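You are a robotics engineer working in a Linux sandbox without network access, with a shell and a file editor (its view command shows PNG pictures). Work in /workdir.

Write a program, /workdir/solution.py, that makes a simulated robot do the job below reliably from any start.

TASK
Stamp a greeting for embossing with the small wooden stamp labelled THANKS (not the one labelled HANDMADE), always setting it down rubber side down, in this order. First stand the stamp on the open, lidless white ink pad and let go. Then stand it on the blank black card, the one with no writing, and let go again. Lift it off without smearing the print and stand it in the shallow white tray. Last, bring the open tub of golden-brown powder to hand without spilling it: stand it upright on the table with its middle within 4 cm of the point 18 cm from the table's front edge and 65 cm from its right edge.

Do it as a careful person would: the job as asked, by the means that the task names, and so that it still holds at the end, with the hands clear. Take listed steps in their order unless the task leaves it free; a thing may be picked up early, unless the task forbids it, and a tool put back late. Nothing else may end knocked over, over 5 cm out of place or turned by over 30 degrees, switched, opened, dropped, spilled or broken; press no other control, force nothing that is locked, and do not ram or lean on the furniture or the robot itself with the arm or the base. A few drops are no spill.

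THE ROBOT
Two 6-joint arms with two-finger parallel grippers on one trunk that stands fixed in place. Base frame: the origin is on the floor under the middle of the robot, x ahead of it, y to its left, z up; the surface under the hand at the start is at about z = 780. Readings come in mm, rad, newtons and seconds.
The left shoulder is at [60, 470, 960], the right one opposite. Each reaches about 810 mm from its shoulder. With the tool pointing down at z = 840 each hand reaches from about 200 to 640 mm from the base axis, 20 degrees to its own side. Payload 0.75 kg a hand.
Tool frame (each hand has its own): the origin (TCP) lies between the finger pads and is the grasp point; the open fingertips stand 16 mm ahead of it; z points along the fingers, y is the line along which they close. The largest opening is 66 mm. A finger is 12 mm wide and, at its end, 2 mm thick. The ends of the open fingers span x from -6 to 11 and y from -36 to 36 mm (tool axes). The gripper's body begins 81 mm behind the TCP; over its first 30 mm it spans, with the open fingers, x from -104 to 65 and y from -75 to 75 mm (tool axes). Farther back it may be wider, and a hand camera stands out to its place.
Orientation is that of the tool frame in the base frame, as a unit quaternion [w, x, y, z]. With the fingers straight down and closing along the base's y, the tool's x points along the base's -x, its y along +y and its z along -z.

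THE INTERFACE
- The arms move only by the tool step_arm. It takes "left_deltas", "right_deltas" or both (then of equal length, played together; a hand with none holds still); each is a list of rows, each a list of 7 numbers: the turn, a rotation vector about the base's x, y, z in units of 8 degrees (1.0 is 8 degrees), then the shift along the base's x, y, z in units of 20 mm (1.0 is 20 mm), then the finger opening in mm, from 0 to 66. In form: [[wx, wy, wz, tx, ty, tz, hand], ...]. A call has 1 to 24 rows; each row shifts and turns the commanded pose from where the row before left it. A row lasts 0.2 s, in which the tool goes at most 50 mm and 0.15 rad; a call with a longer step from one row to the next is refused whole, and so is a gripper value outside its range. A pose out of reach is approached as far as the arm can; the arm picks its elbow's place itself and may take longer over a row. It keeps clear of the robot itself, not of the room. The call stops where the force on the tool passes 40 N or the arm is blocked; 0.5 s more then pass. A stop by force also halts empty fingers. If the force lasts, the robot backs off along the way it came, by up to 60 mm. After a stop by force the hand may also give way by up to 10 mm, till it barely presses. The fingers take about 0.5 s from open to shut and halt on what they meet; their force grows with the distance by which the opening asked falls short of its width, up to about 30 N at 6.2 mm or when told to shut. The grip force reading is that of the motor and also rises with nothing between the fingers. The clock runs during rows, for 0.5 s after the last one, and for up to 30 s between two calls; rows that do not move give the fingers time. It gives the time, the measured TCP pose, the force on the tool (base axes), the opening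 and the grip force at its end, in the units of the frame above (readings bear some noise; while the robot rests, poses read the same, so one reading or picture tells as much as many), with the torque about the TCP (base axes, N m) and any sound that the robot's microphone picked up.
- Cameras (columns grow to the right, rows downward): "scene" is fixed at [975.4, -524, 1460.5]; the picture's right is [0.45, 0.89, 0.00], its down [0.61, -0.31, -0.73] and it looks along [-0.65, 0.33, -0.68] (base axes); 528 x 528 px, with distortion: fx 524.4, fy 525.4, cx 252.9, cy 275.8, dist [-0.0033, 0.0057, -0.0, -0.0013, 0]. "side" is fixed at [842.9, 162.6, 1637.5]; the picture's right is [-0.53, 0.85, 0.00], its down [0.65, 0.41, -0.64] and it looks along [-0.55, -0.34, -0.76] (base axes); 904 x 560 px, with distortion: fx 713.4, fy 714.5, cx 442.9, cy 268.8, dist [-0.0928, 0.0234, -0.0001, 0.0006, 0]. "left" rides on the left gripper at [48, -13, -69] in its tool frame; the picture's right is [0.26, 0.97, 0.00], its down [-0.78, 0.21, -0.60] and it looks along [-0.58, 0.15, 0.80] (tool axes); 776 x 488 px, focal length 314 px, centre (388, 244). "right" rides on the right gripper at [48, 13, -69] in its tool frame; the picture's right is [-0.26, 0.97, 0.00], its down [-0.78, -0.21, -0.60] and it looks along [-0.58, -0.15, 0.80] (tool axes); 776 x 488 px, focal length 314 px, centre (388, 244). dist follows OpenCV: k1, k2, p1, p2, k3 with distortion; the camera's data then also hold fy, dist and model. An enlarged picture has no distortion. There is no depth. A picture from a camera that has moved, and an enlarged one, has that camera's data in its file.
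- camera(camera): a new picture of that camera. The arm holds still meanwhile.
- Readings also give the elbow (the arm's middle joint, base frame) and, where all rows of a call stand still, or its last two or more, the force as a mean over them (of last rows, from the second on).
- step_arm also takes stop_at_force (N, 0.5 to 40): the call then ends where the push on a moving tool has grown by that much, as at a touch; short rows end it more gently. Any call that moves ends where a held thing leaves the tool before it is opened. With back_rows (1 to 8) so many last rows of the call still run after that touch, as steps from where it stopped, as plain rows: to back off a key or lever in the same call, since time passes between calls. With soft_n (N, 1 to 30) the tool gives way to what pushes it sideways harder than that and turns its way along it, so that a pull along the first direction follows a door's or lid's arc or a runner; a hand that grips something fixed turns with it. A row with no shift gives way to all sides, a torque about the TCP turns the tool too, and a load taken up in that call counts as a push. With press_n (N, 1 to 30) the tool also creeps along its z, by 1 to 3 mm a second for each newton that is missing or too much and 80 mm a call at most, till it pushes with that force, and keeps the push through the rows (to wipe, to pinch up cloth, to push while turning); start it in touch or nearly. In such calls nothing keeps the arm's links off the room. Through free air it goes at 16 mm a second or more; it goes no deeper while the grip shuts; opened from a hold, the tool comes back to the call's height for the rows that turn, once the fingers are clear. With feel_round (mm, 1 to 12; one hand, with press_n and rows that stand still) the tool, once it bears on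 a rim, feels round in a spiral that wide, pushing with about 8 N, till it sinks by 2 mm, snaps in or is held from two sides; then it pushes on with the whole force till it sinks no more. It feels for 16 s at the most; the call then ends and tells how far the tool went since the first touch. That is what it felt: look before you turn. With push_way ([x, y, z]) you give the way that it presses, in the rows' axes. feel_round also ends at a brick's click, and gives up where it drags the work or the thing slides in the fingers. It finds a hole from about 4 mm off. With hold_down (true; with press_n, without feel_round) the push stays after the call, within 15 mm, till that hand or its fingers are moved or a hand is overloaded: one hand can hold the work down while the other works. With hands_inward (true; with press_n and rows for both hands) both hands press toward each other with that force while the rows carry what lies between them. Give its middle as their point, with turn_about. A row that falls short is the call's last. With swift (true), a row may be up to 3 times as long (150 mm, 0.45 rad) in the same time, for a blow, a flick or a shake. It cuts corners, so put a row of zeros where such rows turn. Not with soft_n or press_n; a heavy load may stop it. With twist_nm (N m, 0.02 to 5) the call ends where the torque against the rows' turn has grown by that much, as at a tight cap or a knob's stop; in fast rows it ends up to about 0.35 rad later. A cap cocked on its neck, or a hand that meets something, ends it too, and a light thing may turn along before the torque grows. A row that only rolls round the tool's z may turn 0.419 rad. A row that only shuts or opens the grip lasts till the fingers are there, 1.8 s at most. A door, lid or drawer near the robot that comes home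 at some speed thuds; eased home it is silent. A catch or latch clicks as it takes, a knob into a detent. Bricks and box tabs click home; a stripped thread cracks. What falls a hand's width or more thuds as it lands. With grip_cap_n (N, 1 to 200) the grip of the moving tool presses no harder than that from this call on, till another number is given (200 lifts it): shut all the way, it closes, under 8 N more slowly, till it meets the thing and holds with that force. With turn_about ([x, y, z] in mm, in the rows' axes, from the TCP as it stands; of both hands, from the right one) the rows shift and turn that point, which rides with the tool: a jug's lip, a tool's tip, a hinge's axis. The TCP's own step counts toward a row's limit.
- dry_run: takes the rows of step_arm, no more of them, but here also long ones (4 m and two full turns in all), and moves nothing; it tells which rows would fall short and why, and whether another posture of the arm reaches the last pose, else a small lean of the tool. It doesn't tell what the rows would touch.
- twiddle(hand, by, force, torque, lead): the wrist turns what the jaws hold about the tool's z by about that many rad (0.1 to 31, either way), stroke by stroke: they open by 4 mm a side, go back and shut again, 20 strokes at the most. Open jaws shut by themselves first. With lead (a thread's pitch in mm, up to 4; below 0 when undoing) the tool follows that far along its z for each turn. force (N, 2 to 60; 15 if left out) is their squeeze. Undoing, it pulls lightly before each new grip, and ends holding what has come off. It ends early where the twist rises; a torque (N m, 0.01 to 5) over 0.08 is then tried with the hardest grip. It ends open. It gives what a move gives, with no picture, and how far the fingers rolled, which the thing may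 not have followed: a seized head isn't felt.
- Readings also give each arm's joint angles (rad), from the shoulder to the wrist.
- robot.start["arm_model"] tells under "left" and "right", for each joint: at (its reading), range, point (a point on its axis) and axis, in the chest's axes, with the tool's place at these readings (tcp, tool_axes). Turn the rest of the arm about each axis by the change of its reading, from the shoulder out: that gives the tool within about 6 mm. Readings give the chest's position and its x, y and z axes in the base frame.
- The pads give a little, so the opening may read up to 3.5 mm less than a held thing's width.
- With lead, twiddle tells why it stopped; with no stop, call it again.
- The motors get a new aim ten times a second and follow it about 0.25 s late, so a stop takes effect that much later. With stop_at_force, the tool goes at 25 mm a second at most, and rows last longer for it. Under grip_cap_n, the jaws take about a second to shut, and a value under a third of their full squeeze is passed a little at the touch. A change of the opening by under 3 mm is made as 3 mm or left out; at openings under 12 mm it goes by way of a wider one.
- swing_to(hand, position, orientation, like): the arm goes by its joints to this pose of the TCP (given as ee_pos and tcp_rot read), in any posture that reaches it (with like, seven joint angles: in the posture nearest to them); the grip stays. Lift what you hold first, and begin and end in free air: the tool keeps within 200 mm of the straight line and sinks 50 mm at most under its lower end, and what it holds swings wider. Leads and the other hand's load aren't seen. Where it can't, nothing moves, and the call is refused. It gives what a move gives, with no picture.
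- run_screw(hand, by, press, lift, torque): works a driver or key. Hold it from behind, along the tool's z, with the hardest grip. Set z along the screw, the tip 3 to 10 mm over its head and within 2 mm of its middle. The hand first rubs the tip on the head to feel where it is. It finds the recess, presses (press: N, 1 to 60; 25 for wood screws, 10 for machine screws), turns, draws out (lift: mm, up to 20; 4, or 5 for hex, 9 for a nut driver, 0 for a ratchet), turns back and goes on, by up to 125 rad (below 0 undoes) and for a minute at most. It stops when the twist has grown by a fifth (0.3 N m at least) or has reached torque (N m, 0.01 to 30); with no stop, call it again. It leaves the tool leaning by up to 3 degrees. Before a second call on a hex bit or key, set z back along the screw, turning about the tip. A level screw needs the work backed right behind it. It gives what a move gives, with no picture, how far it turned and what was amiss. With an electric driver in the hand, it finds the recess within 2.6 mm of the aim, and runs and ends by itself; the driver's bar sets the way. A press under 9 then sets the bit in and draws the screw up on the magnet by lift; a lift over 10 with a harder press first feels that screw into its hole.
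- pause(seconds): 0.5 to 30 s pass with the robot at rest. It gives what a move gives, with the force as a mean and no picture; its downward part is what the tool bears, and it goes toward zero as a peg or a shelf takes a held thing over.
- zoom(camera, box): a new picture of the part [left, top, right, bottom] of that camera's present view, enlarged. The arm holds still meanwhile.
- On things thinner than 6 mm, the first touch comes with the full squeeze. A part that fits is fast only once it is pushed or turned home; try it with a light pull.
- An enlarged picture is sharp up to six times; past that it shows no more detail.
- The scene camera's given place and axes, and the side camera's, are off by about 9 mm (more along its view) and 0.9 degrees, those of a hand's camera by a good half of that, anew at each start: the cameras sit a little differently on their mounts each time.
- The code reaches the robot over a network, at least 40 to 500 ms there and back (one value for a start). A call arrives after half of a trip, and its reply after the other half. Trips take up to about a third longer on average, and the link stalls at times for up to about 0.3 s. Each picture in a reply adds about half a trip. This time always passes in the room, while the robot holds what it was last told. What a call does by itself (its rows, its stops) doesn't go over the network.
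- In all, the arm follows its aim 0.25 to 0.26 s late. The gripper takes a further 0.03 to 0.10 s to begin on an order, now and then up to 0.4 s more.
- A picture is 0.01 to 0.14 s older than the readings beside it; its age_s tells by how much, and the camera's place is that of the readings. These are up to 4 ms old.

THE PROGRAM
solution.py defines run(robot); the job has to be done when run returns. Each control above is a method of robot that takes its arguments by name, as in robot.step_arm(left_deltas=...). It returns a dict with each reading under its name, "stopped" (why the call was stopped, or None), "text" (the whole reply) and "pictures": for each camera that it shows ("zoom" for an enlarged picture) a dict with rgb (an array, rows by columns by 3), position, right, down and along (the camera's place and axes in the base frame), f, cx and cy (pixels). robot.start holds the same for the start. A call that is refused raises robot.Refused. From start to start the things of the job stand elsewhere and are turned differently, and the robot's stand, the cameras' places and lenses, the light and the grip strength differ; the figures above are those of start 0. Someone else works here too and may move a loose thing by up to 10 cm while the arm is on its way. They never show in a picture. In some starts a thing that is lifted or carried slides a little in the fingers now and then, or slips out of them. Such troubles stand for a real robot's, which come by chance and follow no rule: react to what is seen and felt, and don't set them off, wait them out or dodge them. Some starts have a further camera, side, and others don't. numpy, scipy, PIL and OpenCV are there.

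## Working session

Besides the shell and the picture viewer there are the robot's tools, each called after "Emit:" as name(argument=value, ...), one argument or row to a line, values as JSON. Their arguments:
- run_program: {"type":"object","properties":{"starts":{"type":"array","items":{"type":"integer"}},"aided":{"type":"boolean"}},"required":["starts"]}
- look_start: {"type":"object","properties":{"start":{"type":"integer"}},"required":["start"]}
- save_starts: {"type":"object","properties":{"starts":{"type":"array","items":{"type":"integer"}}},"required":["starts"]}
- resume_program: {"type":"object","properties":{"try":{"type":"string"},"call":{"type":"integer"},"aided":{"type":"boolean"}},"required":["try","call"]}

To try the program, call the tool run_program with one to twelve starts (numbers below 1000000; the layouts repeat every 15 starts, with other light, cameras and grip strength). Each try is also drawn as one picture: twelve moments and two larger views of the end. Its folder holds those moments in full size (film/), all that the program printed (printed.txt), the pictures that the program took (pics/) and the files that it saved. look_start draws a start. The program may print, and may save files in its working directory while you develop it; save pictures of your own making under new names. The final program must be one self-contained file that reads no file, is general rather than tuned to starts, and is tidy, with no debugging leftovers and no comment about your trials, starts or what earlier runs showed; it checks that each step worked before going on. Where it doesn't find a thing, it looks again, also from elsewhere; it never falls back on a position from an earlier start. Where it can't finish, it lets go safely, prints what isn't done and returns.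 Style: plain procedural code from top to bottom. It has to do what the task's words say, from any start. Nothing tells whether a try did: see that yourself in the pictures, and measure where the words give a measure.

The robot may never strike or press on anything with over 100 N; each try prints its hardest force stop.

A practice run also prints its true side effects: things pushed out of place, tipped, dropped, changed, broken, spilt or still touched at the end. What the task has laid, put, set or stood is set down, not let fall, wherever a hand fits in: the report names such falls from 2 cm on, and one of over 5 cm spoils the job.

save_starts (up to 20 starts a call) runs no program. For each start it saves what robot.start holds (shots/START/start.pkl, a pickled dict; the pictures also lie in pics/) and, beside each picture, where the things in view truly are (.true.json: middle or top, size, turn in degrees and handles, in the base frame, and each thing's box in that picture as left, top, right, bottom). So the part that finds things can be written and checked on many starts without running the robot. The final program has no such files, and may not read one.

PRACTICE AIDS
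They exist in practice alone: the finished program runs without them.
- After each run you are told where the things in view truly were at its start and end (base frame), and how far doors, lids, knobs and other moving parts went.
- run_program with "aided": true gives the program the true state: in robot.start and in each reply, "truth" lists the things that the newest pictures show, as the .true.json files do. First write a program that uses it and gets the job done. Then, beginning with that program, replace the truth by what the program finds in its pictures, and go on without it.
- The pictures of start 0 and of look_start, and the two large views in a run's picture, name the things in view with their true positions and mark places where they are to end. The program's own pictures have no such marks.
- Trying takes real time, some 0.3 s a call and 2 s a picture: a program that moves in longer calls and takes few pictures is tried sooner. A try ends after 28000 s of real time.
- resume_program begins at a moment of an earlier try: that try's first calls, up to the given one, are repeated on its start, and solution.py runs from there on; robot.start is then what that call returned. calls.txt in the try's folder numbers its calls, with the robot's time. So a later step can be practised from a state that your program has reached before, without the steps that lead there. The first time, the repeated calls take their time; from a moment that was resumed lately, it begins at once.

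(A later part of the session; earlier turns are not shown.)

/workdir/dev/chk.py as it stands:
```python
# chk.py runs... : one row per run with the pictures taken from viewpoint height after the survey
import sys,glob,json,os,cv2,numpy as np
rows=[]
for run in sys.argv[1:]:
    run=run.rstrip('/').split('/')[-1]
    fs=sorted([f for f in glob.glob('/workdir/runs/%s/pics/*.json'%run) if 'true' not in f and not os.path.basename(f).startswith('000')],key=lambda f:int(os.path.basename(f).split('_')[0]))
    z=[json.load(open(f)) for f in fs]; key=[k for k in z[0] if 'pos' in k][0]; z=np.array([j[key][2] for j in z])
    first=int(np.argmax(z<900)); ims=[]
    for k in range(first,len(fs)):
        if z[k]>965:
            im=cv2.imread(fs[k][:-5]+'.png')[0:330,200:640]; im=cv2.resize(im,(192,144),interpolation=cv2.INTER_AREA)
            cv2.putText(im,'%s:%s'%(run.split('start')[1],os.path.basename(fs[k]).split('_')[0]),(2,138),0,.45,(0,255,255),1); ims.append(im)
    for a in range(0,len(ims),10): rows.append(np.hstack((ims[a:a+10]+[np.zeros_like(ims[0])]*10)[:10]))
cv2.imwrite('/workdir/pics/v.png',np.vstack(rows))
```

Emit:
run_program(
  starts=[128,129,130,131,132,133,134],
)

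```text
start 128: the program ran to its end; ended at 367 s after 211 calls; force stops 0; side effects: none; picture: runs/036_start128/film.png
truly, at the start (base frame, mm): thanks wood stamp middle [373.0, -288.0, 793.0], turned -44.0 degrees; clear ink pad middle [288.0, -182.0, 787.0], turned -13.0 degrees; blank black card middle [350.0, -70.0, 780.0], its own corners [[315.0, -31.0, 780.0], [319.0, -113.0, 780.0], [385.0, -109.0, 780.0], [381.0, -27.0, 780.0]], 100% lying open; powder catch tray middle [379.0, 168.0, 791.0], turned 86.0 degrees; champagne powder tub middle [659.0, -328.0, 807.0], turned -93.0 degrees; table front strip top [325.0, -200.0, 780.0], turned -90.0 degrees; thank you stamp middle [550.0, 69.0, 788.0], turned -90.0 degrees; love stamp middle [568.0, 77.0, 788.0], turned -90.0 degrees; big dandelion stamp middle [579.0, 19.0, 788.0], turned -90.0 degrees; second dandelion stamp middle [580.0, 38.0, 788.0], turned -90.0 degrees; hello stamp middle [589.0, 91.0, 788.0], turned -90.0 degrees; clear stamp sheet middle [608.0, 67.0, 786.0], turned -66.0 degrees; wish stamp middle [626.0, 101.0, 788.0], turned -90.0 degrees; powder spoon middle [500.0, -585.0, 787.0], turned 82.0 degrees; sage ink lid middle [620.0, 185.0, 793.0], turned -85.0 degrees; sage ink pad middle [620.0, 185.0, 787.0], turned -85.0 degrees
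truly, at the end (base frame, mm): thanks wood stamp middle [379.0, 169.0, 797.0], turned -4.0 degrees; clear ink pad middle [288.0, -182.0, 787.0], turned -13.0 degrees; blank black card middle [350.0, -69.0, 780.0], its own corners [[315.0, -29.0, 780.0], [319.0, -111.0, 780.0], [384.0, -108.0, 780.0], [381.0, -26.0, 780.0]], 100% lying open; powder catch tray middle [379.0, 168.0, 791.0], turned 86.0 degrees; champagne powder tub middle [386.0, -346.0, 801.0], turned -108.0 degrees; table front strip top [325.0, -200.0, 780.0], turned -90.0 degrees; right clip middle [369.0, -396.0, 810.0], turned to 96.0 degrees (shut 0.0, open 95.0); left clip middle [401.0, -298.0, 816.0], turned to 62.0 degrees (shut 0.0, open 95.0); powder spoon middle [500.0, -585.0, 787.0], turned 82.0 degrees; kraft gift tag middle [510.0, 415.0, 780.0], its own corners [[485.0, 441.0, 780.0], [490.0, 371.0, 780.0], [536.0, 375.0, 780.0], [531.0, 445.0, 780.0]], 100% lying open; white gift tag middle [510.0, 525.0, 780.0], its own corners [[490.0, 555.0, 780.0], [483.0, 485.0, 780.0], [529.0, 481.0, 780.0], [535.0, 551.0, 780.0]], 100% lying open; blank cream card middle [515.0, 300.0, 780.0], its own corners [[485.0, 347.0, 780.0], [479.0, 257.0, 780.0], [545.0, 253.0, 780.0], [551.0, 343.0, 780.0]], 100% lying open; heat tool switch middle [576.0, -704.0, 835.0], slid to 0.0 (shut 0.0, open 8.0); handmade wood stamp middle [610.0, 500.0, 793.0], turned -98.0 degrees; coral ink lid middle [620.0, 300.0, 793.0], turned -94.0 degrees; heat tool middle [575.0, -701.0, 805.0], turned -82.0 degrees
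truly, parts that move: heat tool switch slides from 0 (shut) to 8 (open) mm: 0 at the start, 0 to 0 on the way, 0 at the end; right clip turns from 0 (shut) to 95 (open) degrees: 96 at the start, 96 to 96 on the way, 96 at the end; left clip turns from 0 (shut) to 95 (open) degrees: 62 at the start, 62 to 62 on the way, 62 at the end
All steps are done.

start 129: the program ran to its end; ended at 390 s after 241 calls; force stops 0; side effects: none; picture: runs/036_start129/film.png
truly, at the start (base frame, mm): thanks wood stamp middle [521.0, -160.0, 793.0], turned -143.0 degrees; clear ink pad middle [335.0, -194.0, 787.0], turned -144.0 degrees; blank black card middle [450.0, -70.0, 780.0], its own corners [[415.0, -31.0, 780.0], [419.0, -113.0, 780.0], [485.0, -109.0, 780.0], [481.0, -27.0, 780.0]], 100% lying open; powder catch tray middle [467.0, 119.0, 791.0], turned 142.0 degrees; champagne powder tub middle [749.0, -272.0, 807.0], turned 75.0 degrees; table front strip top [425.0, -200.0, 780.0], turned -90.0 degrees; thank you stamp middle [650.0, 69.0, 788.0], turned -90.0 degrees; love stamp middle [668.0, 77.0, 788.0], turned -90.0 degrees; big dandelion stamp middle [679.0, 19.0, 788.0], turned -90.0 degrees; second dandelion stamp middle [680.0, 38.0, 788.0], turned -90.0 degrees; hello stamp middle [689.0, 91.0, 788.0], turned -90.0 degrees; clear stamp sheet middle [708.0, 67.0, 786.0], turned -66.0 degrees; wish stamp middle [726.0, 101.0, 788.0], turned -90.0 degrees; blank cream card middle [615.0, 300.0, 780.0], its own corners [[585.0, 347.0, 780.0], [579.0, 257.0, 780.0], [645.0, 253.0, 780.0], [651.0, 343.0, 780.0]], 100% lying open; sage ink lid middle [720.0, 185.0, 793.0], turned -85.0 degrees; sage ink pad middle [720.0,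 185.0, 787.0], turned -85.0 degrees
truly, at the end (base frame, mm): thanks wood stamp middle [472.0, 118.0, 797.0], turned -158.0 degrees; clear ink pad middle [335.0, -194.0, 787.0], turned -144.0 degrees; blank black card middle [449.0, -69.0, 780.0], its own corners [[414.0, -30.0, 780.0], [419.0, -112.0, 780.0], [484.0, -108.0, 780.0], [480.0, -26.0, 780.0]], 100% lying open; powder catch tray middle [468.0, 119.0, 791.0], turned 142.0 degrees; champagne powder tub middle [470.0, -353.0, 801.0], turned 75.0 degrees; table front strip top [425.0, -200.0, 780.0], turned -90.0 degrees; left clip middle [457.0, -402.0, 816.0], turned to 62.0 degrees (shut 0.0, open 95.0); right clip middle [484.0, -302.0, 810.0], turned to 96.0 degrees (shut 0.0, open 95.0); powder spoon middle [600.0, -585.0, 787.0], turned 82.0 degrees; kraft gift tag middle [610.0, 415.0, 780.0], its own corners [[585.0, 441.0, 780.0], [590.0, 371.0, 780.0], [636.0, 375.0, 780.0], [631.0, 445.0, 780.0]], 100% lying open; white gift tag middle [610.0, 525.0, 780.0], its own corners [[590.0, 555.0, 780.0], [583.0, 485.0, 780.0], [629.0, 481.0, 780.0], [635.0, 551.0, 780.0]], 100% lying open; blank cream card middle [615.0, 300.0, 780.0], its own corners [[585.0, 347.0, 780.0], [579.0, 257.0, 780.0], [645.0, 253.0, 780.0], [651.0, 343.0, 780.0]], 100% lying open
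truly, parts that move: heat tool switch slides from 0 (shut) to 8 (open) mm: 0 at the start, 0 to 0 on the way, 0 at the end; left clip turns from 0 (shut) to 95 (open) degrees: 62 at the start, 62 to 62 on the way, 62 at the end; right clip turns from 0 (shut) to 95 (open) degrees: 96 at the start, 96 to 96 on the way, 96 at the end
All steps are done.

start 130: the program ran to its end; ended at 442 s after 227 calls; force stops 0; side effects: none; picture: runs/036_start130/film.png
truly, at the start (base frame, mm): thanks wood stamp middle [282.0, -68.0, 793.0], turned -169.0 degrees; clear ink pad middle [405.0, -165.0, 787.0], turned 100.0 degrees; blank black card middle [350.0, -20.0, 780.0], its own corners [[315.0, 19.0, 780.0], [319.0, -63.0, 780.0], [385.0, -59.0, 780.0], [381.0, 23.0, 780.0]], 100% lying open; powder catch tray middle [344.0, 191.0, 791.0], turned -98.0 degrees; champagne powder tub middle [697.0, -225.0, 807.0], turned -141.0 degrees; table front strip top [325.0, -150.0, 780.0], turned -90.0 degrees; thank you stamp middle [550.0, 119.0, 788.0], turned -90.0 degrees; love stamp middle [568.0, 127.0, 788.0], turned -90.0 degrees; big dandelion stamp middle [579.0, 69.0, 788.0], turned -90.0 degrees; second dandelion stamp middle [580.0, 88.0, 788.0], turned -90.0 degrees; hello stamp middle [589.0, 141.0, 788.0], turned -90.0 degrees; clear stamp sheet middle [608.0, 117.0, 786.0], turned -66.0 degrees; wish stamp middle [626.0, 151.0, 788.0], turned -90.0 degrees; sage ink lid middle [620.0, 235.0, 793.0], turned -85.0 degrees; sage ink pad middle [620.0, 235.0, 787.0], turned -85.0 degrees; flower mug sticker middle [692.0, 18.0, 788.0], turned -90.0 degrees
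truly, at the end (base frame, mm): thanks wood stamp middle [342.0, 192.0, 797.0], turned 113.0 degrees; clear ink pad middle [405.0, -165.0, 787.0], turned 100.0 degrees; blank black card middle [350.0, -19.0, 780.0], its own corners [[315.0, 20.0, 780.0], [319.0, -62.0, 780.0], [385.0, -59.0, 780.0], [380.0, 23.0, 780.0]], 100% lying open; powder catch tray middle [344.0, 191.0, 791.0], turned -98.0 degrees; champagne powder tub middle [391.0, -295.0, 801.0], turned 169.0 degrees; table front strip top [325.0, -150.0, 780.0], turned -90.0 degrees; right clip middle [339.0, -285.0, 810.0], turned to 96.1 degrees (shut 0.0, open 95.0); left clip middle [441.0, -305.0, 816.0], turned to 62.0 degrees (shut 0.0, open 95.0); powder spoon middle [500.0, -535.0, 787.0], turned 82.0 degrees; kraft gift tag middle [510.0, 465.0, 780.0], its own corners [[485.0, 491.0, 780.0], [490.0, 421.0, 780.0], [536.0, 425.0, 780.0], [531.0, 494.0, 780.0]], 100% lying open; blank cream card middle [515.0, 350.0, 780.0], its own corners [[485.0, 397.0, 780.0], [479.0, 307.0, 780.0], [545.0, 303.0, 780.0], [551.0, 392.0, 780.0]], 100% lying open; white gift tag middle [510.0, 575.0, 780.0], its own corners [[490.0, 605.0, 780.0], [484.0, 535.0, 780.0], [529.0, 531.0, 780.0], [535.0, 601.0, 780.0]], 100% lying open; heat tool switch middle [575.0, -654.0, 835.0], slid to 0.0 (shut 0.0, open 8.0); heat tool middle [575.0, -651.0, 805.0], turned -82.0 degrees; fine brush middle [485.0, -710.0, 785.0], turned -88.0 degrees; coral ink lid middle [620.0, 350.0, 793.0], turned -94.0 degrees
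truly, parts that move: heat tool switch slides from 0 (shut) to 8 (open) mm: 0 at the start, 0 to 0 on the way, 0 at the end; right clip turns from 0 (shut) to 95 (open) degrees: 96 at the start, 96 to 96.1 on the way, 96.1 at the end; left clip turns from 0 (shut) to 95 (open) degrees: 62 at the start, 62 to 62 on the way, 62 at the end
All steps are done.

start 131: the program ran to its end; ended at 354 s after 209 calls; force stops 0; side effects: none; picture: runs/036_start131/film.png
truly, at the start (base frame, mm): thanks wood stamp middle [351.0, -218.0, 793.0], turned -68.0 degrees; clear ink pad middle [244.0, -131.0, 787.0], turned 10.0 degrees; blank black card middle [350.0, -70.0, 780.0], its own corners [[315.0, -31.0, 780.0], [319.0, -113.0, 780.0], [385.0, -109.0, 780.0], [381.0, -27.0, 780.0]], 100% lying open; powder catch tray middle [294.0, 197.0, 791.0], turned 124.0 degrees; champagne powder tub middle [698.0, -266.0, 807.0], turned -85.0 degrees; table front strip top [325.0, -200.0, 780.0], turned -90.0 degrees; thank you stamp middle [550.0, 69.0, 788.0], turned -90.0 degrees; love stamp middle [568.0, 77.0, 788.0], turned -90.0 degrees; big dandelion stamp middle [579.0, 19.0, 788.0], turned -90.0 degrees; second dandelion stamp middle [580.0, 38.0, 788.0], turned -90.0 degrees; clear stamp sheet middle [608.0, 67.0, 786.0], turned -66.0 degrees; wish stamp middle [626.0, 101.0, 788.0], turned -90.0 degrees; sage ink lid middle [620.0, 185.0, 793.0], turned -85.0 degrees; sage ink pad middle [620.0, 185.0, 787.0], turned -85.0 degrees; blank cream card middle [515.0, 300.0, 780.0], its own corners [[485.0, 347.0, 780.0], [479.0, 257.0, 780.0], [545.0, 253.0, 780.0], [551.0, 343.0, 780.0]], 100% lying open; powder spoon middle [500.0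, -585.0, 787.0], turned 82.0 degrees
truly, at the end (base frame, mm): thanks wood stamp middle [295.0, 198.0, 797.0], turned 33.0 degrees; clear ink pad middle [244.0, -130.0, 787.0], turned 10.0 degrees; blank black card middle [350.0, -69.0, 780.0], its own corners [[315.0, -30.0, 780.0], [319.0, -111.0, 780.0], [385.0, -108.0, 780.0], [380.0, -26.0, 780.0]], 100% lying open; powder catch tray middle [294.0, 197.0, 791.0], turned 124.0 degrees; champagne powder tub middle [392.0, -345.0, 801.0], turned -71.0 degrees; table front strip top [325.0, -200.0, 780.0], turned -90.0 degrees; right clip middle [409.0, -395.0, 810.0], turned to 96.0 degrees (shut 0.0, open 95.0); left clip middle [375.0, -298.0, 816.0], turned to 62.0 degrees (shut 0.0, open 95.0); kraft gift tag middle [510.0, 415.0, 780.0], its own corners [[485.0, 441.0, 780.0], [490.0, 371.0, 780.0], [536.0, 375.0, 780.0], [531.0, 445.0, 780.0]], 100% lying open; powder spoon middle [500.0, -585.0, 787.0], turned 82.0 degrees; blank cream card middle [515.0, 300.0, 780.0], its own corners [[485.0, 347.0, 780.0], [479.0, 257.0, 780.0], [545.0, 253.0, 780.0], [551.0, 343.0, 780.0]], 100% lying open; handmade wood stamp middle [610.0, 500.0, 793.0], turned -98.0 degrees; heat tool switch middle [576.0, -704.0, 835.0], slid to 0.0 (shut 0.0, open 8.0); coral ink lid middle [620.0, 300.0, 793.0], turned -94.0 degrees; coral ink pad middle [620.0, 300.0, 787.0], turned -94.0 degrees; heat tool middle [575.0, -701.0, 805.0], turned -82.0 degrees
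truly, parts that move: right clip turns from 0 (shut) to 95 (open) degrees: 96 at the start, 96 to 96 on the way, 96 at the end; left clip turns from 0 (shut) to 95 (open) degrees: 62 at the start, 62 to 62 on the way, 62 at the end; heat tool switch slides from 0 (shut) to 8 (open) mm: 0 at the start, 0 to 0 on the way, 0 at the end; buttons tub left clip turns from 0 (shut) to 95 (open) degrees: -0 at the start, -0 to -0 on the way, -0 at the end
All steps are done.

start 132: the program ran to its end; ended at 334 s after 202 calls; force stops 0; side effects: none; picture: runs/036_start132/film.png
truly, at the start (base frame, mm): thanks wood stamp middle [396.0, -235.0, 793.0], turned -78.0 degrees; clear ink pad middle [282.0, -78.0, 787.0], turned -172.0 degrees; blank black card middle [400.0, -20.0, 780.0], its own corners [[365.0, 19.0, 780.0], [369.0, -63.0, 780.0], [435.0, -59.0, 780.0], [431.0, 23.0, 780.0]], 100% lying open; powder catch tray middle [413.0, 159.0, 791.0], turned 139.0 degrees; champagne powder tub middle [600.0, -200.0, 807.0], turned -16.0 degrees; table front strip top [375.0, -150.0, 780.0], turned -90.0 degrees; left clip middle [551.0, -186.0, 822.0], turned to 62.0 degrees (shut 0.0, open 95.0); thank you stamp middle [600.0, 119.0, 788.0], turned -90.0 degrees; dandelion seed stamp middle [618.0, 56.0, 788.0], turned -90.0 degrees; love stamp middle [618.0, 127.0, 788.0], turned -90.0 degrees; big dandelion stamp middle [629.0, 69.0, 788.0], turned -90.0 degrees; second dandelion stamp middle [630.0, 88.0, 788.0], turned -90.0 degrees; hello stamp middle [639.0, 141.0, 788.0], turned -90.0 degrees; clear stamp sheet middle [658.0, 117.0, 786.0], turned -66.0 degrees; right clip middle [650.0, -215.0, 816.0], turned to 96.0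 degrees (shut 0.0, open 95.0); wish stamp middle [676.0, 151.0, 788.0], turned -90.0 degrees
truly, at the end (base frame, mm): thanks wood stamp middle [413.0, 158.0, 797.0], turned -71.0 degrees; clear ink pad middle [282.0, -78.0, 787.0], turned -172.0 degrees; blank black card middle [399.0, -19.0, 780.0], its own corners [[364.0, 20.0, 780.0], [369.0, -62.0, 780.0], [435.0, -58.0, 780.0], [430.0, 24.0, 780.0]], 100% lying open; powder catch tray middle [413.0, 159.0, 791.0], turned 139.0 degrees; champagne powder tub middle [420.0, -298.0, 801.0], turned -46.0 degrees; table front strip top [375.0, -150.0, 780.0], turned -90.0 degrees; right clip middle [456.0, -336.0, 810.0], turned to 96.0 degrees (shut 0.0, open 95.0); left clip middle [385.0, -261.0, 816.0], turned to 62.0 degrees (shut 0.0, open 95.0); powder spoon middle [550.0, -535.0, 787.0], turned 82.0 degrees; kraft gift tag middle [560.0, 465.0, 780.0], its own corners [[535.0, 491.0, 780.0], [540.0, 421.0, 780.0], [586.0, 425.0, 780.0], [581.0, 494.0, 780.0]], 100% lying open; blank cream card middle [565.0, 350.0, 780.0], its own corners [[535.0, 397.0, 780.0], [529.0, 307.0, 780.0], [595.0, 303.0, 780.0], [601.0, 392.0, 780.0]], 100% lying open; white gift tag middle [560.0, 575.0, 780.0], its own corners [[540.0, 605.0, 780.0], [534.0, 535.0, 780.0], [579.0, 531.0, 780.0], [585.0, 601.0, 780.0]], 100% lying open; heat tool switch middle [625.0, -654.0, 835.0], slid to 0.0 (shut 0.0, open 8.0); fine brush middle [535.0, -710.0, 785.0], turned -88.0 degrees; heat tool middle [625.0, -651.0, 805.0], turned -82.0 degrees; coral ink lid middle [670.0, 350.0, 793.0], turned -94.0 degrees
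truly, parts that move: left clip turns from 0 (shut) to 95 (open) degrees: 62 at the start, 62 to 62 on the way, 62 at the end; right clip turns from 0 (shut) to 95 (open) degrees: 96 at the start, 96 to 96 on the way, 96 at the end; heat tool switch slides from 0 (shut) to 8 (open) mm: 0 at the start, 0 to 0 on the way, 0 at the end
All steps are done.

start 133: the program ran to its end; ended at 324 s after 233 calls; force stops 0; side effects: none; picture: runs/036_start133/film.png
truly, at the start (base frame, mm): thanks wood stamp middle [458.0, -269.0, 793.0], turned -23.0 degrees; clear ink pad middle [323.0, -223.0, 787.0], turned 38.0 degrees; blank black card middle [400.0, -120.0, 780.0], its own corners [[365.0, -81.0, 780.0], [369.0, -163.0, 780.0], [435.0, -159.0, 780.0], [431.0, -77.0, 780.0]], 100% lying open; powder catch tray middle [334.0, 138.0, 791.0], turned 20.0 degrees; champagne powder tub middle [645.0, -367.0, 807.0], turned 80.0 degrees; table front strip top [375.0, -250.0, 780.0], turned -90.0 degrees; thank you stamp middle [600.0, 19.0, 788.0], turned -90.0 degrees; love stamp middle [618.0, 27.0, 788.0], turned -90.0 degrees; left clip middle [636.0, -417.0, 822.0], turned to 62.0 degrees (shut 0.0, open 95.0); big dandelion stamp middle [629.0, -31.0, 788.0], turned -90.0 degrees; second dandelion stamp middle [630.0, -12.0, 788.0], turned -90.0 degrees; hello stamp middle [639.0, 41.0, 788.0], turned -90.0 degrees; right clip middle [654.0, -315.0, 816.0], turned to 96.0 degrees (shut 0.0, open 95.0); clear stamp sheet middle [658.0, 17.0, 786.0], turned -66.0 degrees; blank cream card middle [565.0, 250.0, 780.0], its own corners [[535.0, 297.0, 780.0], [529.0, 207.0, 780.0], [595.0, 203.0, 780.0], [601.0, 292.0, 780.0]],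 100% lying open; wish stamp middle [676.0, 51.0, 788.0], turned -90.0 degrees
truly, at the end (base frame, mm): thanks wood stamp middle [309.0, 132.0, 797.0], turned 80.0 degrees; clear ink pad middle [324.0, -224.0, 787.0], turned 38.0 degrees; blank black card middle [400.0, -119.0, 780.0], its own corners [[366.0, -80.0, 780.0], [369.0, -162.0, 780.0], [435.0, -159.0, 780.0], [432.0, -77.0, 780.0]], 100% lying open; powder catch tray middle [334.0, 139.0, 791.0], turned 20.0 degrees; champagne powder tub middle [417.0, -396.0, 801.0], turned 80.0 degrees; table front strip top [375.0, -250.0, 780.0], turned -90.0 degrees; left clip middle [409.0, -446.0, 816.0], turned to 62.0 degrees (shut 0.0, open 95.0); right clip middle [426.0, -344.0, 810.0], turned to 96.0 degrees (shut 0.0, open 95.0); white gift tag middle [560.0, 475.0, 780.0], its own corners [[540.0, 505.0, 780.0], [534.0, 435.0, 780.0], [579.0, 431.0, 780.0], [585.0, 501.0, 780.0]], 100% lying open; kraft gift tag middle [560.0, 365.0, 780.0], its own corners [[535.0, 391.0, 780.0], [540.0, 321.0, 780.0], [586.0, 325.0, 780.0], [581.0, 394.0, 780.0]], 100% lying open; powder spoon middle [550.0, -635.0, 787.0], turned 82.0 degrees; blank cream card middle [565.0, 250.0, 780.0], its own corners [[535.0, 297.0, 780.0], [529.0, 207.0, 780.0], [595.0, 203.0, 780.0], [601.0, 292.0, 780.0]], 100% lying open; handmade wood stamp middle [660.0, 450.0, 793.0], turned -98.0 degrees; heat tool switch middle [625.0, -754.0, 835.0], slid to 0.0 (shut 0.0, open 8.0); coral ink lid middle [670.0, 250.0, 793.0], turned -94.0 degrees
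truly, parts that move: left clip turns from 0 (shut) to 95 (open) degrees: 62 at the start, 62 to 62 on the way, 62 at the end; right clip turns from 0 (shut) to 95 (open) degrees: 96 at the start, 96 to 96 on the way, 96 at the end; heat tool switch slides from 0 (shut) to 8 (open) mm: 0 at the start, 0 to 0 on the way, 0 at the end
All steps are done.

start 134: the program ran to its end; ended at 325 s after 200 calls; force stops 0; side effects: none; picture: runs/036_start134/film.png
truly, at the start (base frame, mm): thanks wood stamp middle [541.0, -333.0, 793.0], turned -155.0 degrees; clear ink pad middle [418.0, -238.0, 787.0], turned 12.0 degrees; blank black card middle [450.0, -120.0, 780.0], its own corners [[415.0, -81.0, 780.0], [419.0, -163.0, 780.0], [485.0, -159.0, 780.0], [481.0, -77.0, 780.0]], 100% lying open; powder catch tray middle [420.0, 117.0, 791.0], turned 98.0 degrees; champagne powder tub middle [657.0, -280.0, 807.0], turned 47.0 degrees; table front strip top [425.0, -250.0, 780.0], turned -90.0 degrees; thank you stamp middle [650.0, 19.0, 788.0], turned -90.0 degrees; left clip middle [622.0, -317.0, 822.0], turned to 62.0 degrees (shut 0.0, open 95.0); love stamp middle [668.0, 27.0, 788.0], turned -90.0 degrees; big dandelion stamp middle [679.0, -31.0, 788.0], turned -90.0 degrees; second dandelion stamp middle [680.0, -12.0, 788.0], turned -90.0 degrees; blank cream card middle [615.0, 250.0, 780.0], its own corners [[585.0, 297.0, 780.0], [579.0, 207.0, 780.0], [645.0, 203.0, 780.0], [651.0, 292.0, 780.0]], 100% lying open; clear stamp sheet middle [708.0, 17.0, 786.0], turned -66.0 degrees; wish stamp middle [726.0, 51.0, 788.0], turned -90.0 degrees; sage ink lid middle [720.0, 135.0, 793.0], turned -85.0 degrees; sage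 ink pad middle [720.0, 135.0, 787.0], turned -85.0 degrees
truly, at the end (base frame, mm): thanks wood stamp middle [426.0, 87.0, 797.0], turned -141.0 degrees; clear ink pad middle [418.0, -238.0, 787.0], turned 12.0 degrees; blank black card middle [449.0, -121.0, 780.0], its own corners [[414.0, -81.0, 780.0], [417.0, -163.0, 780.0], [483.0, -161.0, 780.0], [480.0, -79.0, 780.0]], 100% lying open; powder catch tray middle [420.0, 117.0, 791.0], turned 99.0 degrees; champagne powder tub middle [469.0, -395.0, 801.0], turned 77.0 degrees; table front strip top [425.0, -250.0, 780.0], turned -90.0 degrees; left clip middle [457.0, -444.0, 816.0], turned to 62.0 degrees (shut 0.0, open 95.0); right clip middle [481.0, -343.0, 810.0], turned to 96.0 degrees (shut 0.0, open 95.0); kraft gift tag middle [610.0, 365.0, 780.0], its own corners [[585.0, 391.0, 780.0], [590.0, 321.0, 780.0], [636.0, 325.0, 780.0], [631.0, 394.0, 780.0]], 100% lying open; white gift tag middle [610.0, 475.0, 780.0], its own corners [[590.0, 505.0, 780.0], [584.0, 435.0, 780.0], [629.0, 431.0, 780.0], [635.0, 501.0, 780.0]], 100% lying open; powder spoon middle [600.0, -635.0, 787.0], turned 82.0 degrees; blank cream card middle [615.0, 250.0, 780.0], its own corners [[585.0, 297.0, 780.0], [579.0, 207.0, 780.0], [645.0, 203.0, 780.0], [651.0, 292.0, 780.0]], 100% lying open; handmade wood stamp middle [710.0, 450.0, 793.0], turned -98.0 degrees
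truly, parts that move: left clip turns from 0 (shut) to 95 (open) degrees: 62 at the start, 62 to 62 on the way, 62 at the end; right clip turns from 0 (shut) to 95 (open) degrees: 96 at the start, 96 to 96 on the way, 96 at the end; heat tool switch slides from 0 (shut) to 8 (open) mm: 0 at the start, 0 to 0 on the way, 0 at the end
All steps are done.
```

```bash
cd /workdir/dev; python3 chk.py ../runs/035_start*; cp ../pics/v.png ../pics/v035.png; python3 chk.py ../runs/036_start*; cp ../pics/v.png ../pics/v036.png
```

```text
(no output)
```

View /workdir/pics/v035.png

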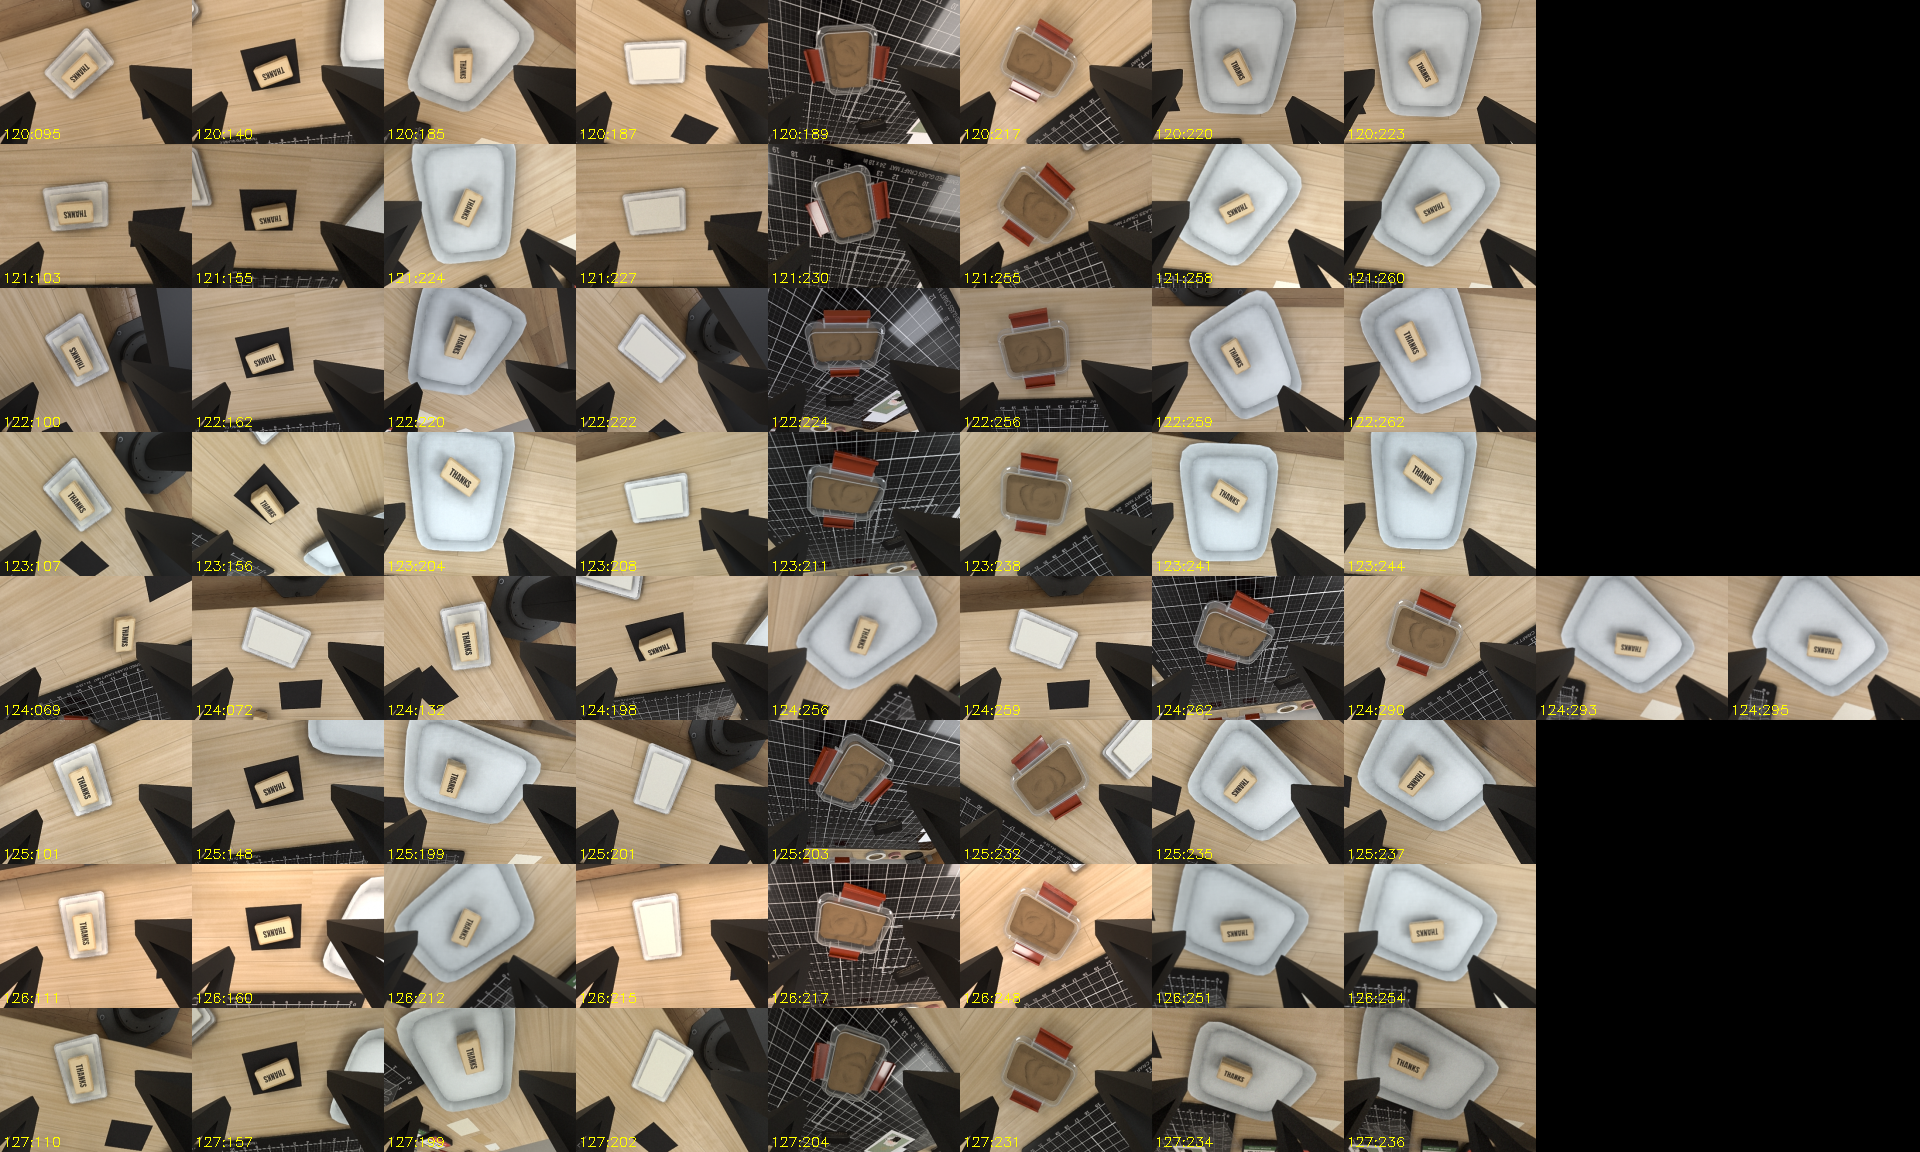

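View /workdir/pics/v036.png

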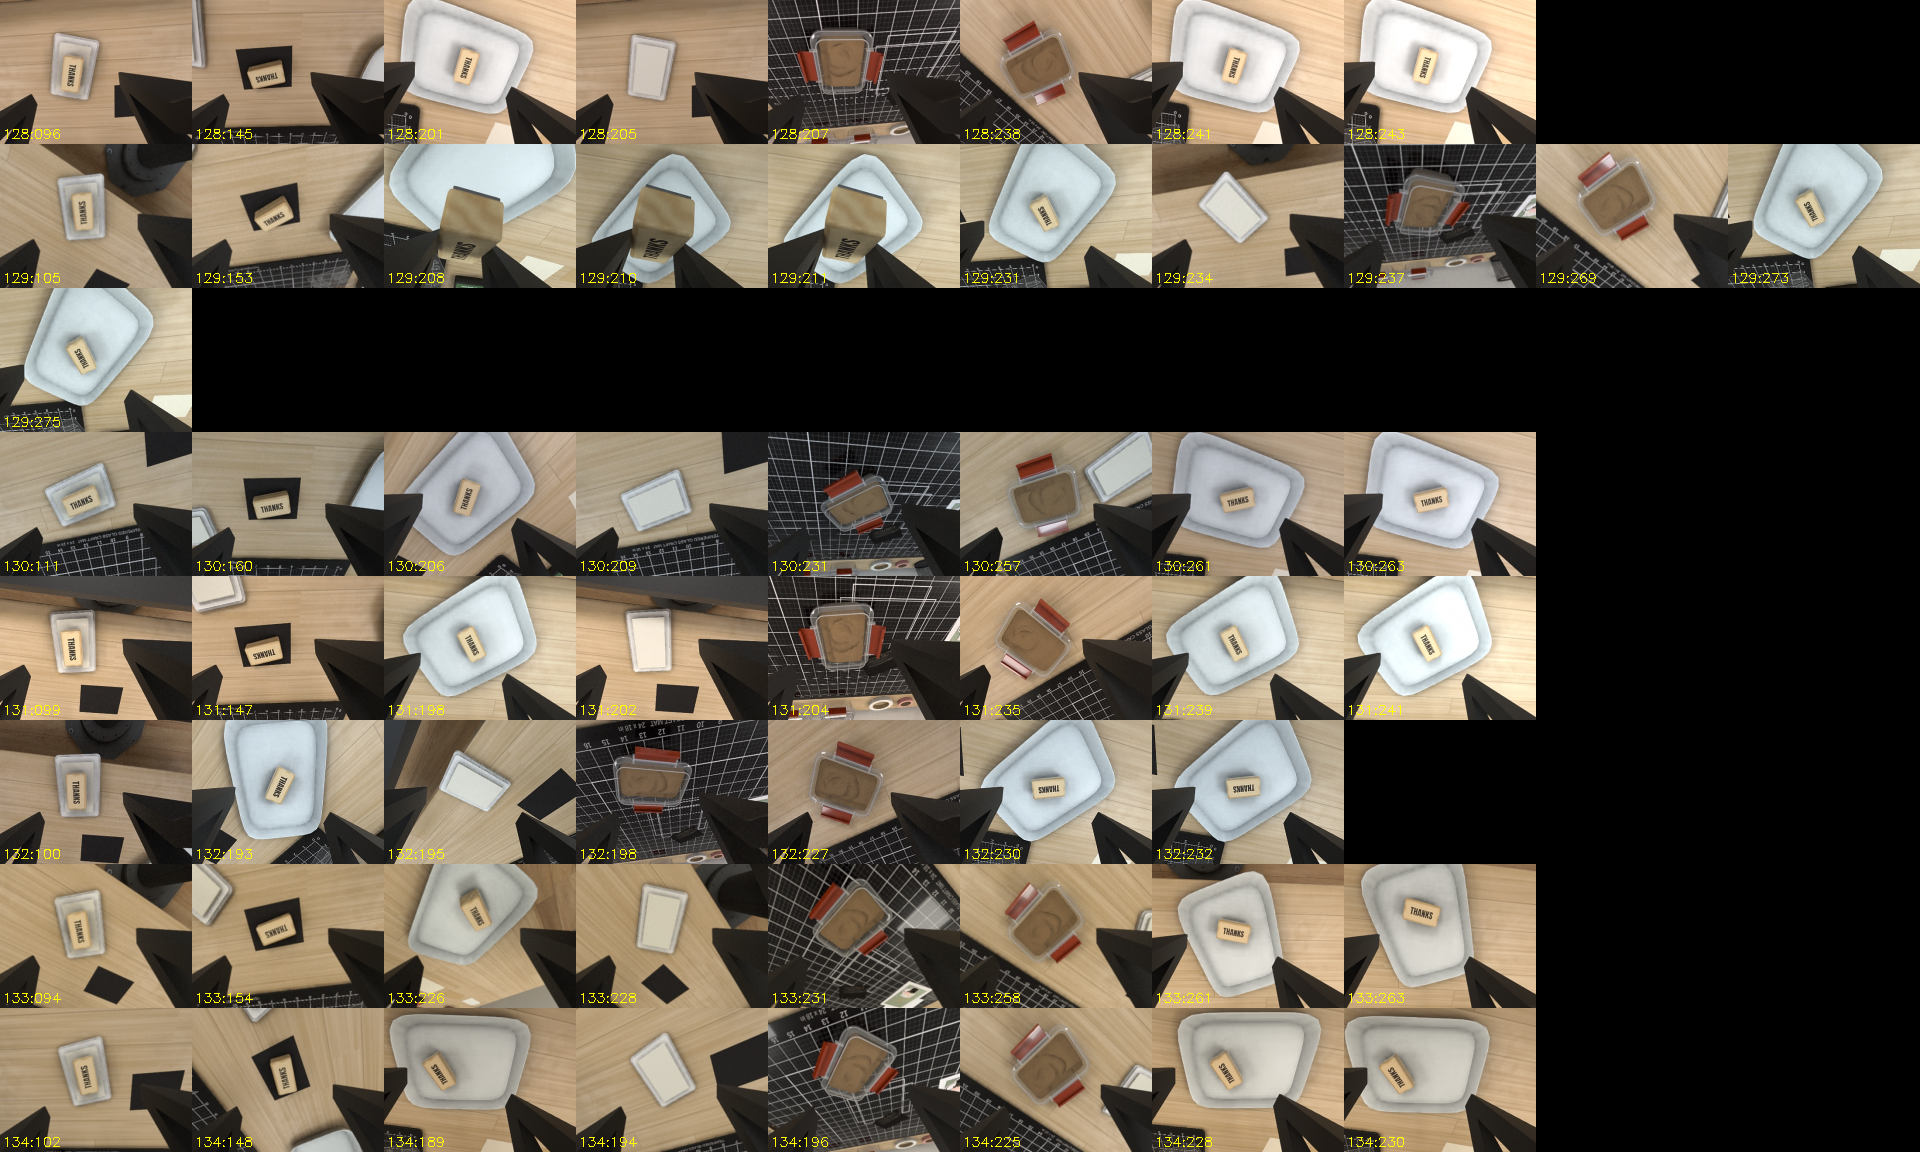

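```bash
cd /workdir/dev; cat pp.py; python3 pp.py 036_start132 136 152; cp ../pics/v.png ../pics/v132.png; python3 pp.py 035_start124 56 74; cp ../pics/v.png ../pics/v124.png; python3 pp.py 036_start130 208 236; cp ../pics/v.png ../pics/v130.png; python3 pp.py 036_start129 196 232; cp ../pics/v.png ../pics/v129.png; sed -n 44,70p ../runs/035_start124/calls.txt | tr '\n' ';'
```

```text
# pp.py run from to : saved pictures by file number
import sys,glob,os,cv2,numpy as np
fs=[f for f in sorted(glob.glob('/workdir/runs/%s/pics/*.png'%sys.argv[1])) if int(sys.argv[2])<=int(os.path.basename(f).split('_')[0])<=int(sys.argv[3])]
ims=[]
for f in fs:
    im=cv2.resize(cv2.imread(f),(388,244),interpolation=cv2.INTER_AREA); cv2.putText(im,os.path.basename(f)[:-4],(2,238),0,.6,(0,255,255),1); ims.append(im)
ims+=[np.zeros_like(ims[0])]*(-len(ims)%4)
cv2.imwrite('/workdir/pics/v.png',np.vstack([np.hstack(ims[a:a+4]) for a in range(0,len(ims),4)]))
44 96.6 s step_arm;45 97.8 s step_arm;46 98.8 s step_arm;47 99.0 s camera;48 101.1 s step_arm;49 101.2 s camera;50 102.2 s step_arm;51 103.1 s step_arm;52 105.1 s step_arm;53 105.2 s camera;54 106.7 s step_arm;55 108.3 s step_arm;56 109.3 s step_arm;57 109.5 s camera;58 112.1 s step_arm;59 112.2 s camera;60 114.8 s step_arm;61 116.0 s step_arm;62 117.0 s step_arm;63 117.1 s camera;64 119.0 s step_arm;65 119.2 s camera;66 120.9 s step_arm;67 121.0 s camera;68 122.4 s step_arm;69 122.5 s camera;70 123.9 s step_arm;
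```

View /workdir/pics/v132.png

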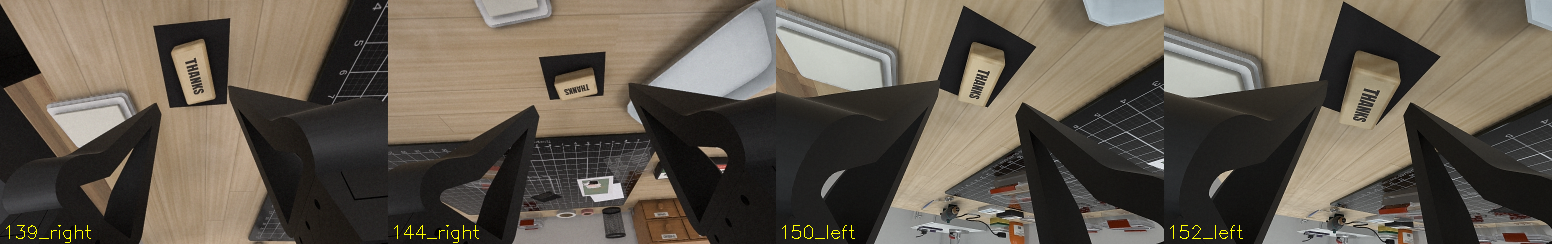

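View /workdir/pics/v124.png

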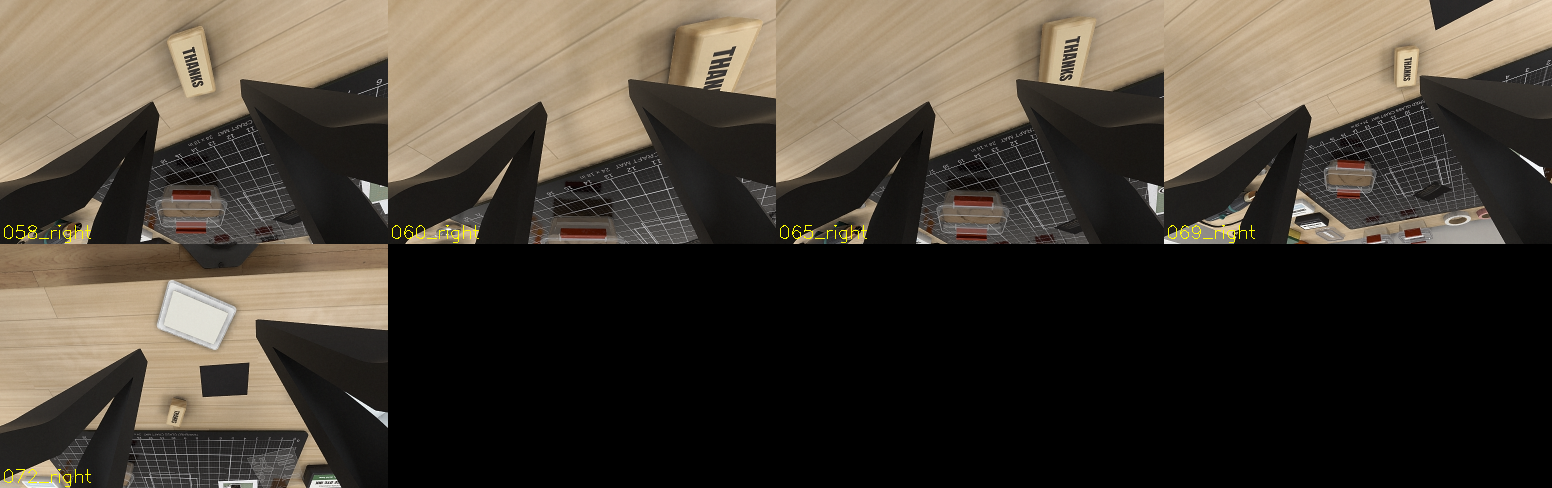

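View /workdir/pics/v130.png

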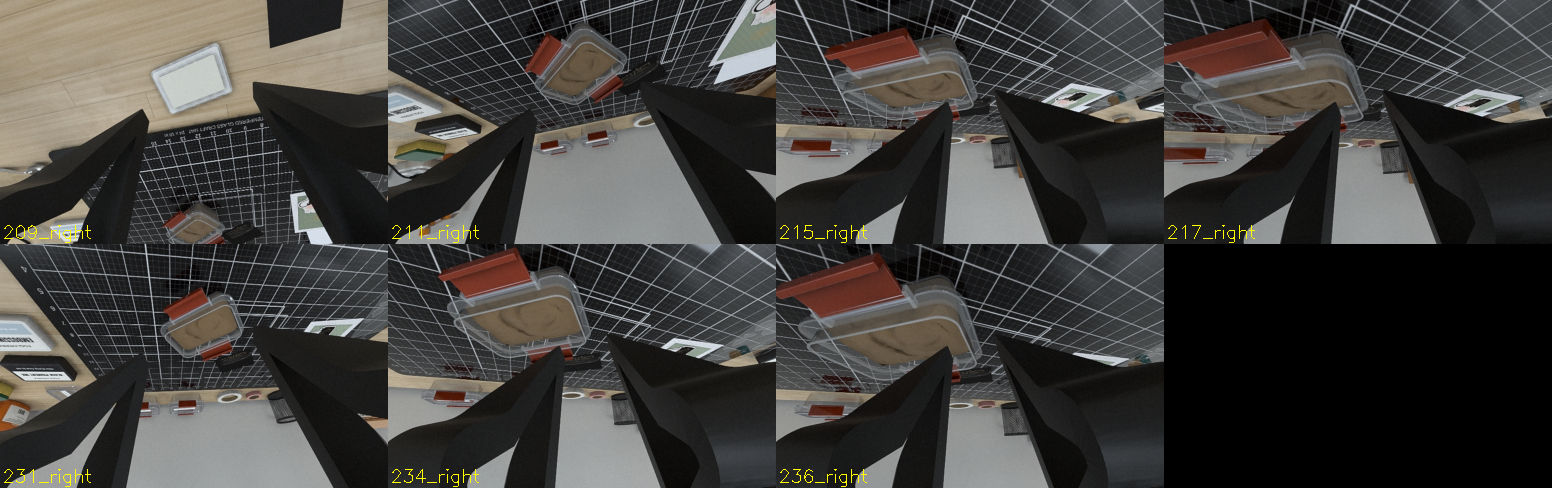

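View /workdir/pics/v129.png

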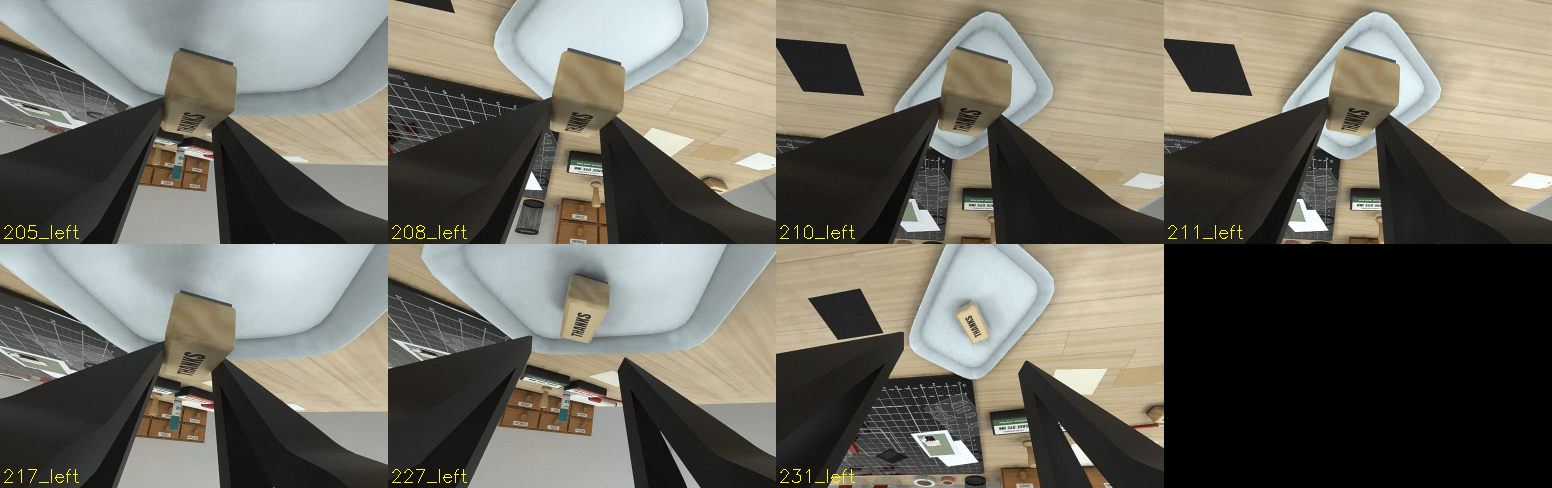

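```bash
cd /workdir; python3 - <<'EOF'
L=[l.split() for l in open('runs/036_start130/calls.txt')]
cams=[i for i,l in enumerate(L) if l[3]=='camera']
import glob,os
fs=sorted(os.path.basename(f) for f in glob.glob('runs/036_start130/pics/*.png') if not os.path.basename(f).startswith('000'))
m=dict(zip(cams,fs))
print(len(cams),len(fs))
for i in range(176,len(L)): print(L[i][0],L[i][1],'%.1f'%(float(L[i][1])-float(L[i-1][1])),L[i][3],m.get(i,''),end='; ')
EOF
cat > dev/probe_state.py <<'EOF'
def run(robot):
    s = robot.start
    print({k: s.get(k) for k in ("right_ee_pos", "right_gripper_width", "right_finger_force", "right_wrist_force", "stopped")}, s["text"][-160:])
    r = robot.camera(camera="right")
    print([t for t in r["truth"] if t["name"] in ("champagne powder tub", "thanks wood stamp")])
EOF
```

```text
63 63
177 341.1 0.4 camera 209_right.png; 178 344.5 3.4 step_arm ; 179 344.9 0.4 camera 211_right.png; 180 349.0 4.1 step_arm ; 181 350.4 1.4 step_arm ; 182 350.9 0.5 camera 215_right.png; 183 354.3 3.4 step_arm ; 184 354.9 0.6 camera 217_right.png; 185 357.3 2.4 step_arm ; 186 358.5 1.2 step_arm ; 187 360.0 1.5 step_arm ; 188 362.1 2.1 step_arm ; 189 363.8 1.7 step_arm ; 190 366.7 2.9 step_arm ; 191 367.9 1.2 step_arm ; 192 369.6 1.7 step_arm ; 193 371.0 1.4 step_arm ; 194 373.6 2.6 step_arm ; 195 375.6 2.0 step_arm ; 196 377.1 1.5 step_arm ; 197 377.7 0.6 camera 231_right.png; 198 381.4 3.7 step_arm ; 199 382.9 1.5 step_arm ; 200 383.4 0.5 camera 234_right.png; 201 386.8 3.4 step_arm ; 202 387.3 0.5 camera 236_right.png; 203 389.8 2.5 step_arm ; 204 391.1 1.3 step_arm ; 205 392.6 1.5 step_arm ; 206 394.7 2.1 step_arm ; 207 396.3 1.6 step_arm ; 208 399.2 2.9 step_arm ; 209 402.5 3.3 step_arm ; 210 405.7 3.2 step_arm ; 211 407.9 2.2 step_arm ; 212 409.9 2.0 step_arm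 ; 213 411.6 1.7 step_arm ; 214 413.6 2.0 step_arm ; 215 415.2 1.6 step_arm ; 216 416.9 1.7 step_arm ; 217 419.2 2.3 step_arm ; 218 421.6 2.4 step_arm ; 219 424.3 2.7 step_arm ; 220 426.5 2.2 step_arm ; 221 427.0 0.5 camera 257_right.png; 222 430.9 3.9 step_arm ; 223 434.0 3.1 step_arm ; 224 434.7 0.7 camera 261_left.png; 225 437.2 2.5 step_arm ; 226 437.7 0.5 camera 263_left.png; 227 441.3 3.6 step_arm ; 
```

```bash
cd /workdir; cp dev/probe_state.py solution.py
```

```text
(no output)
```

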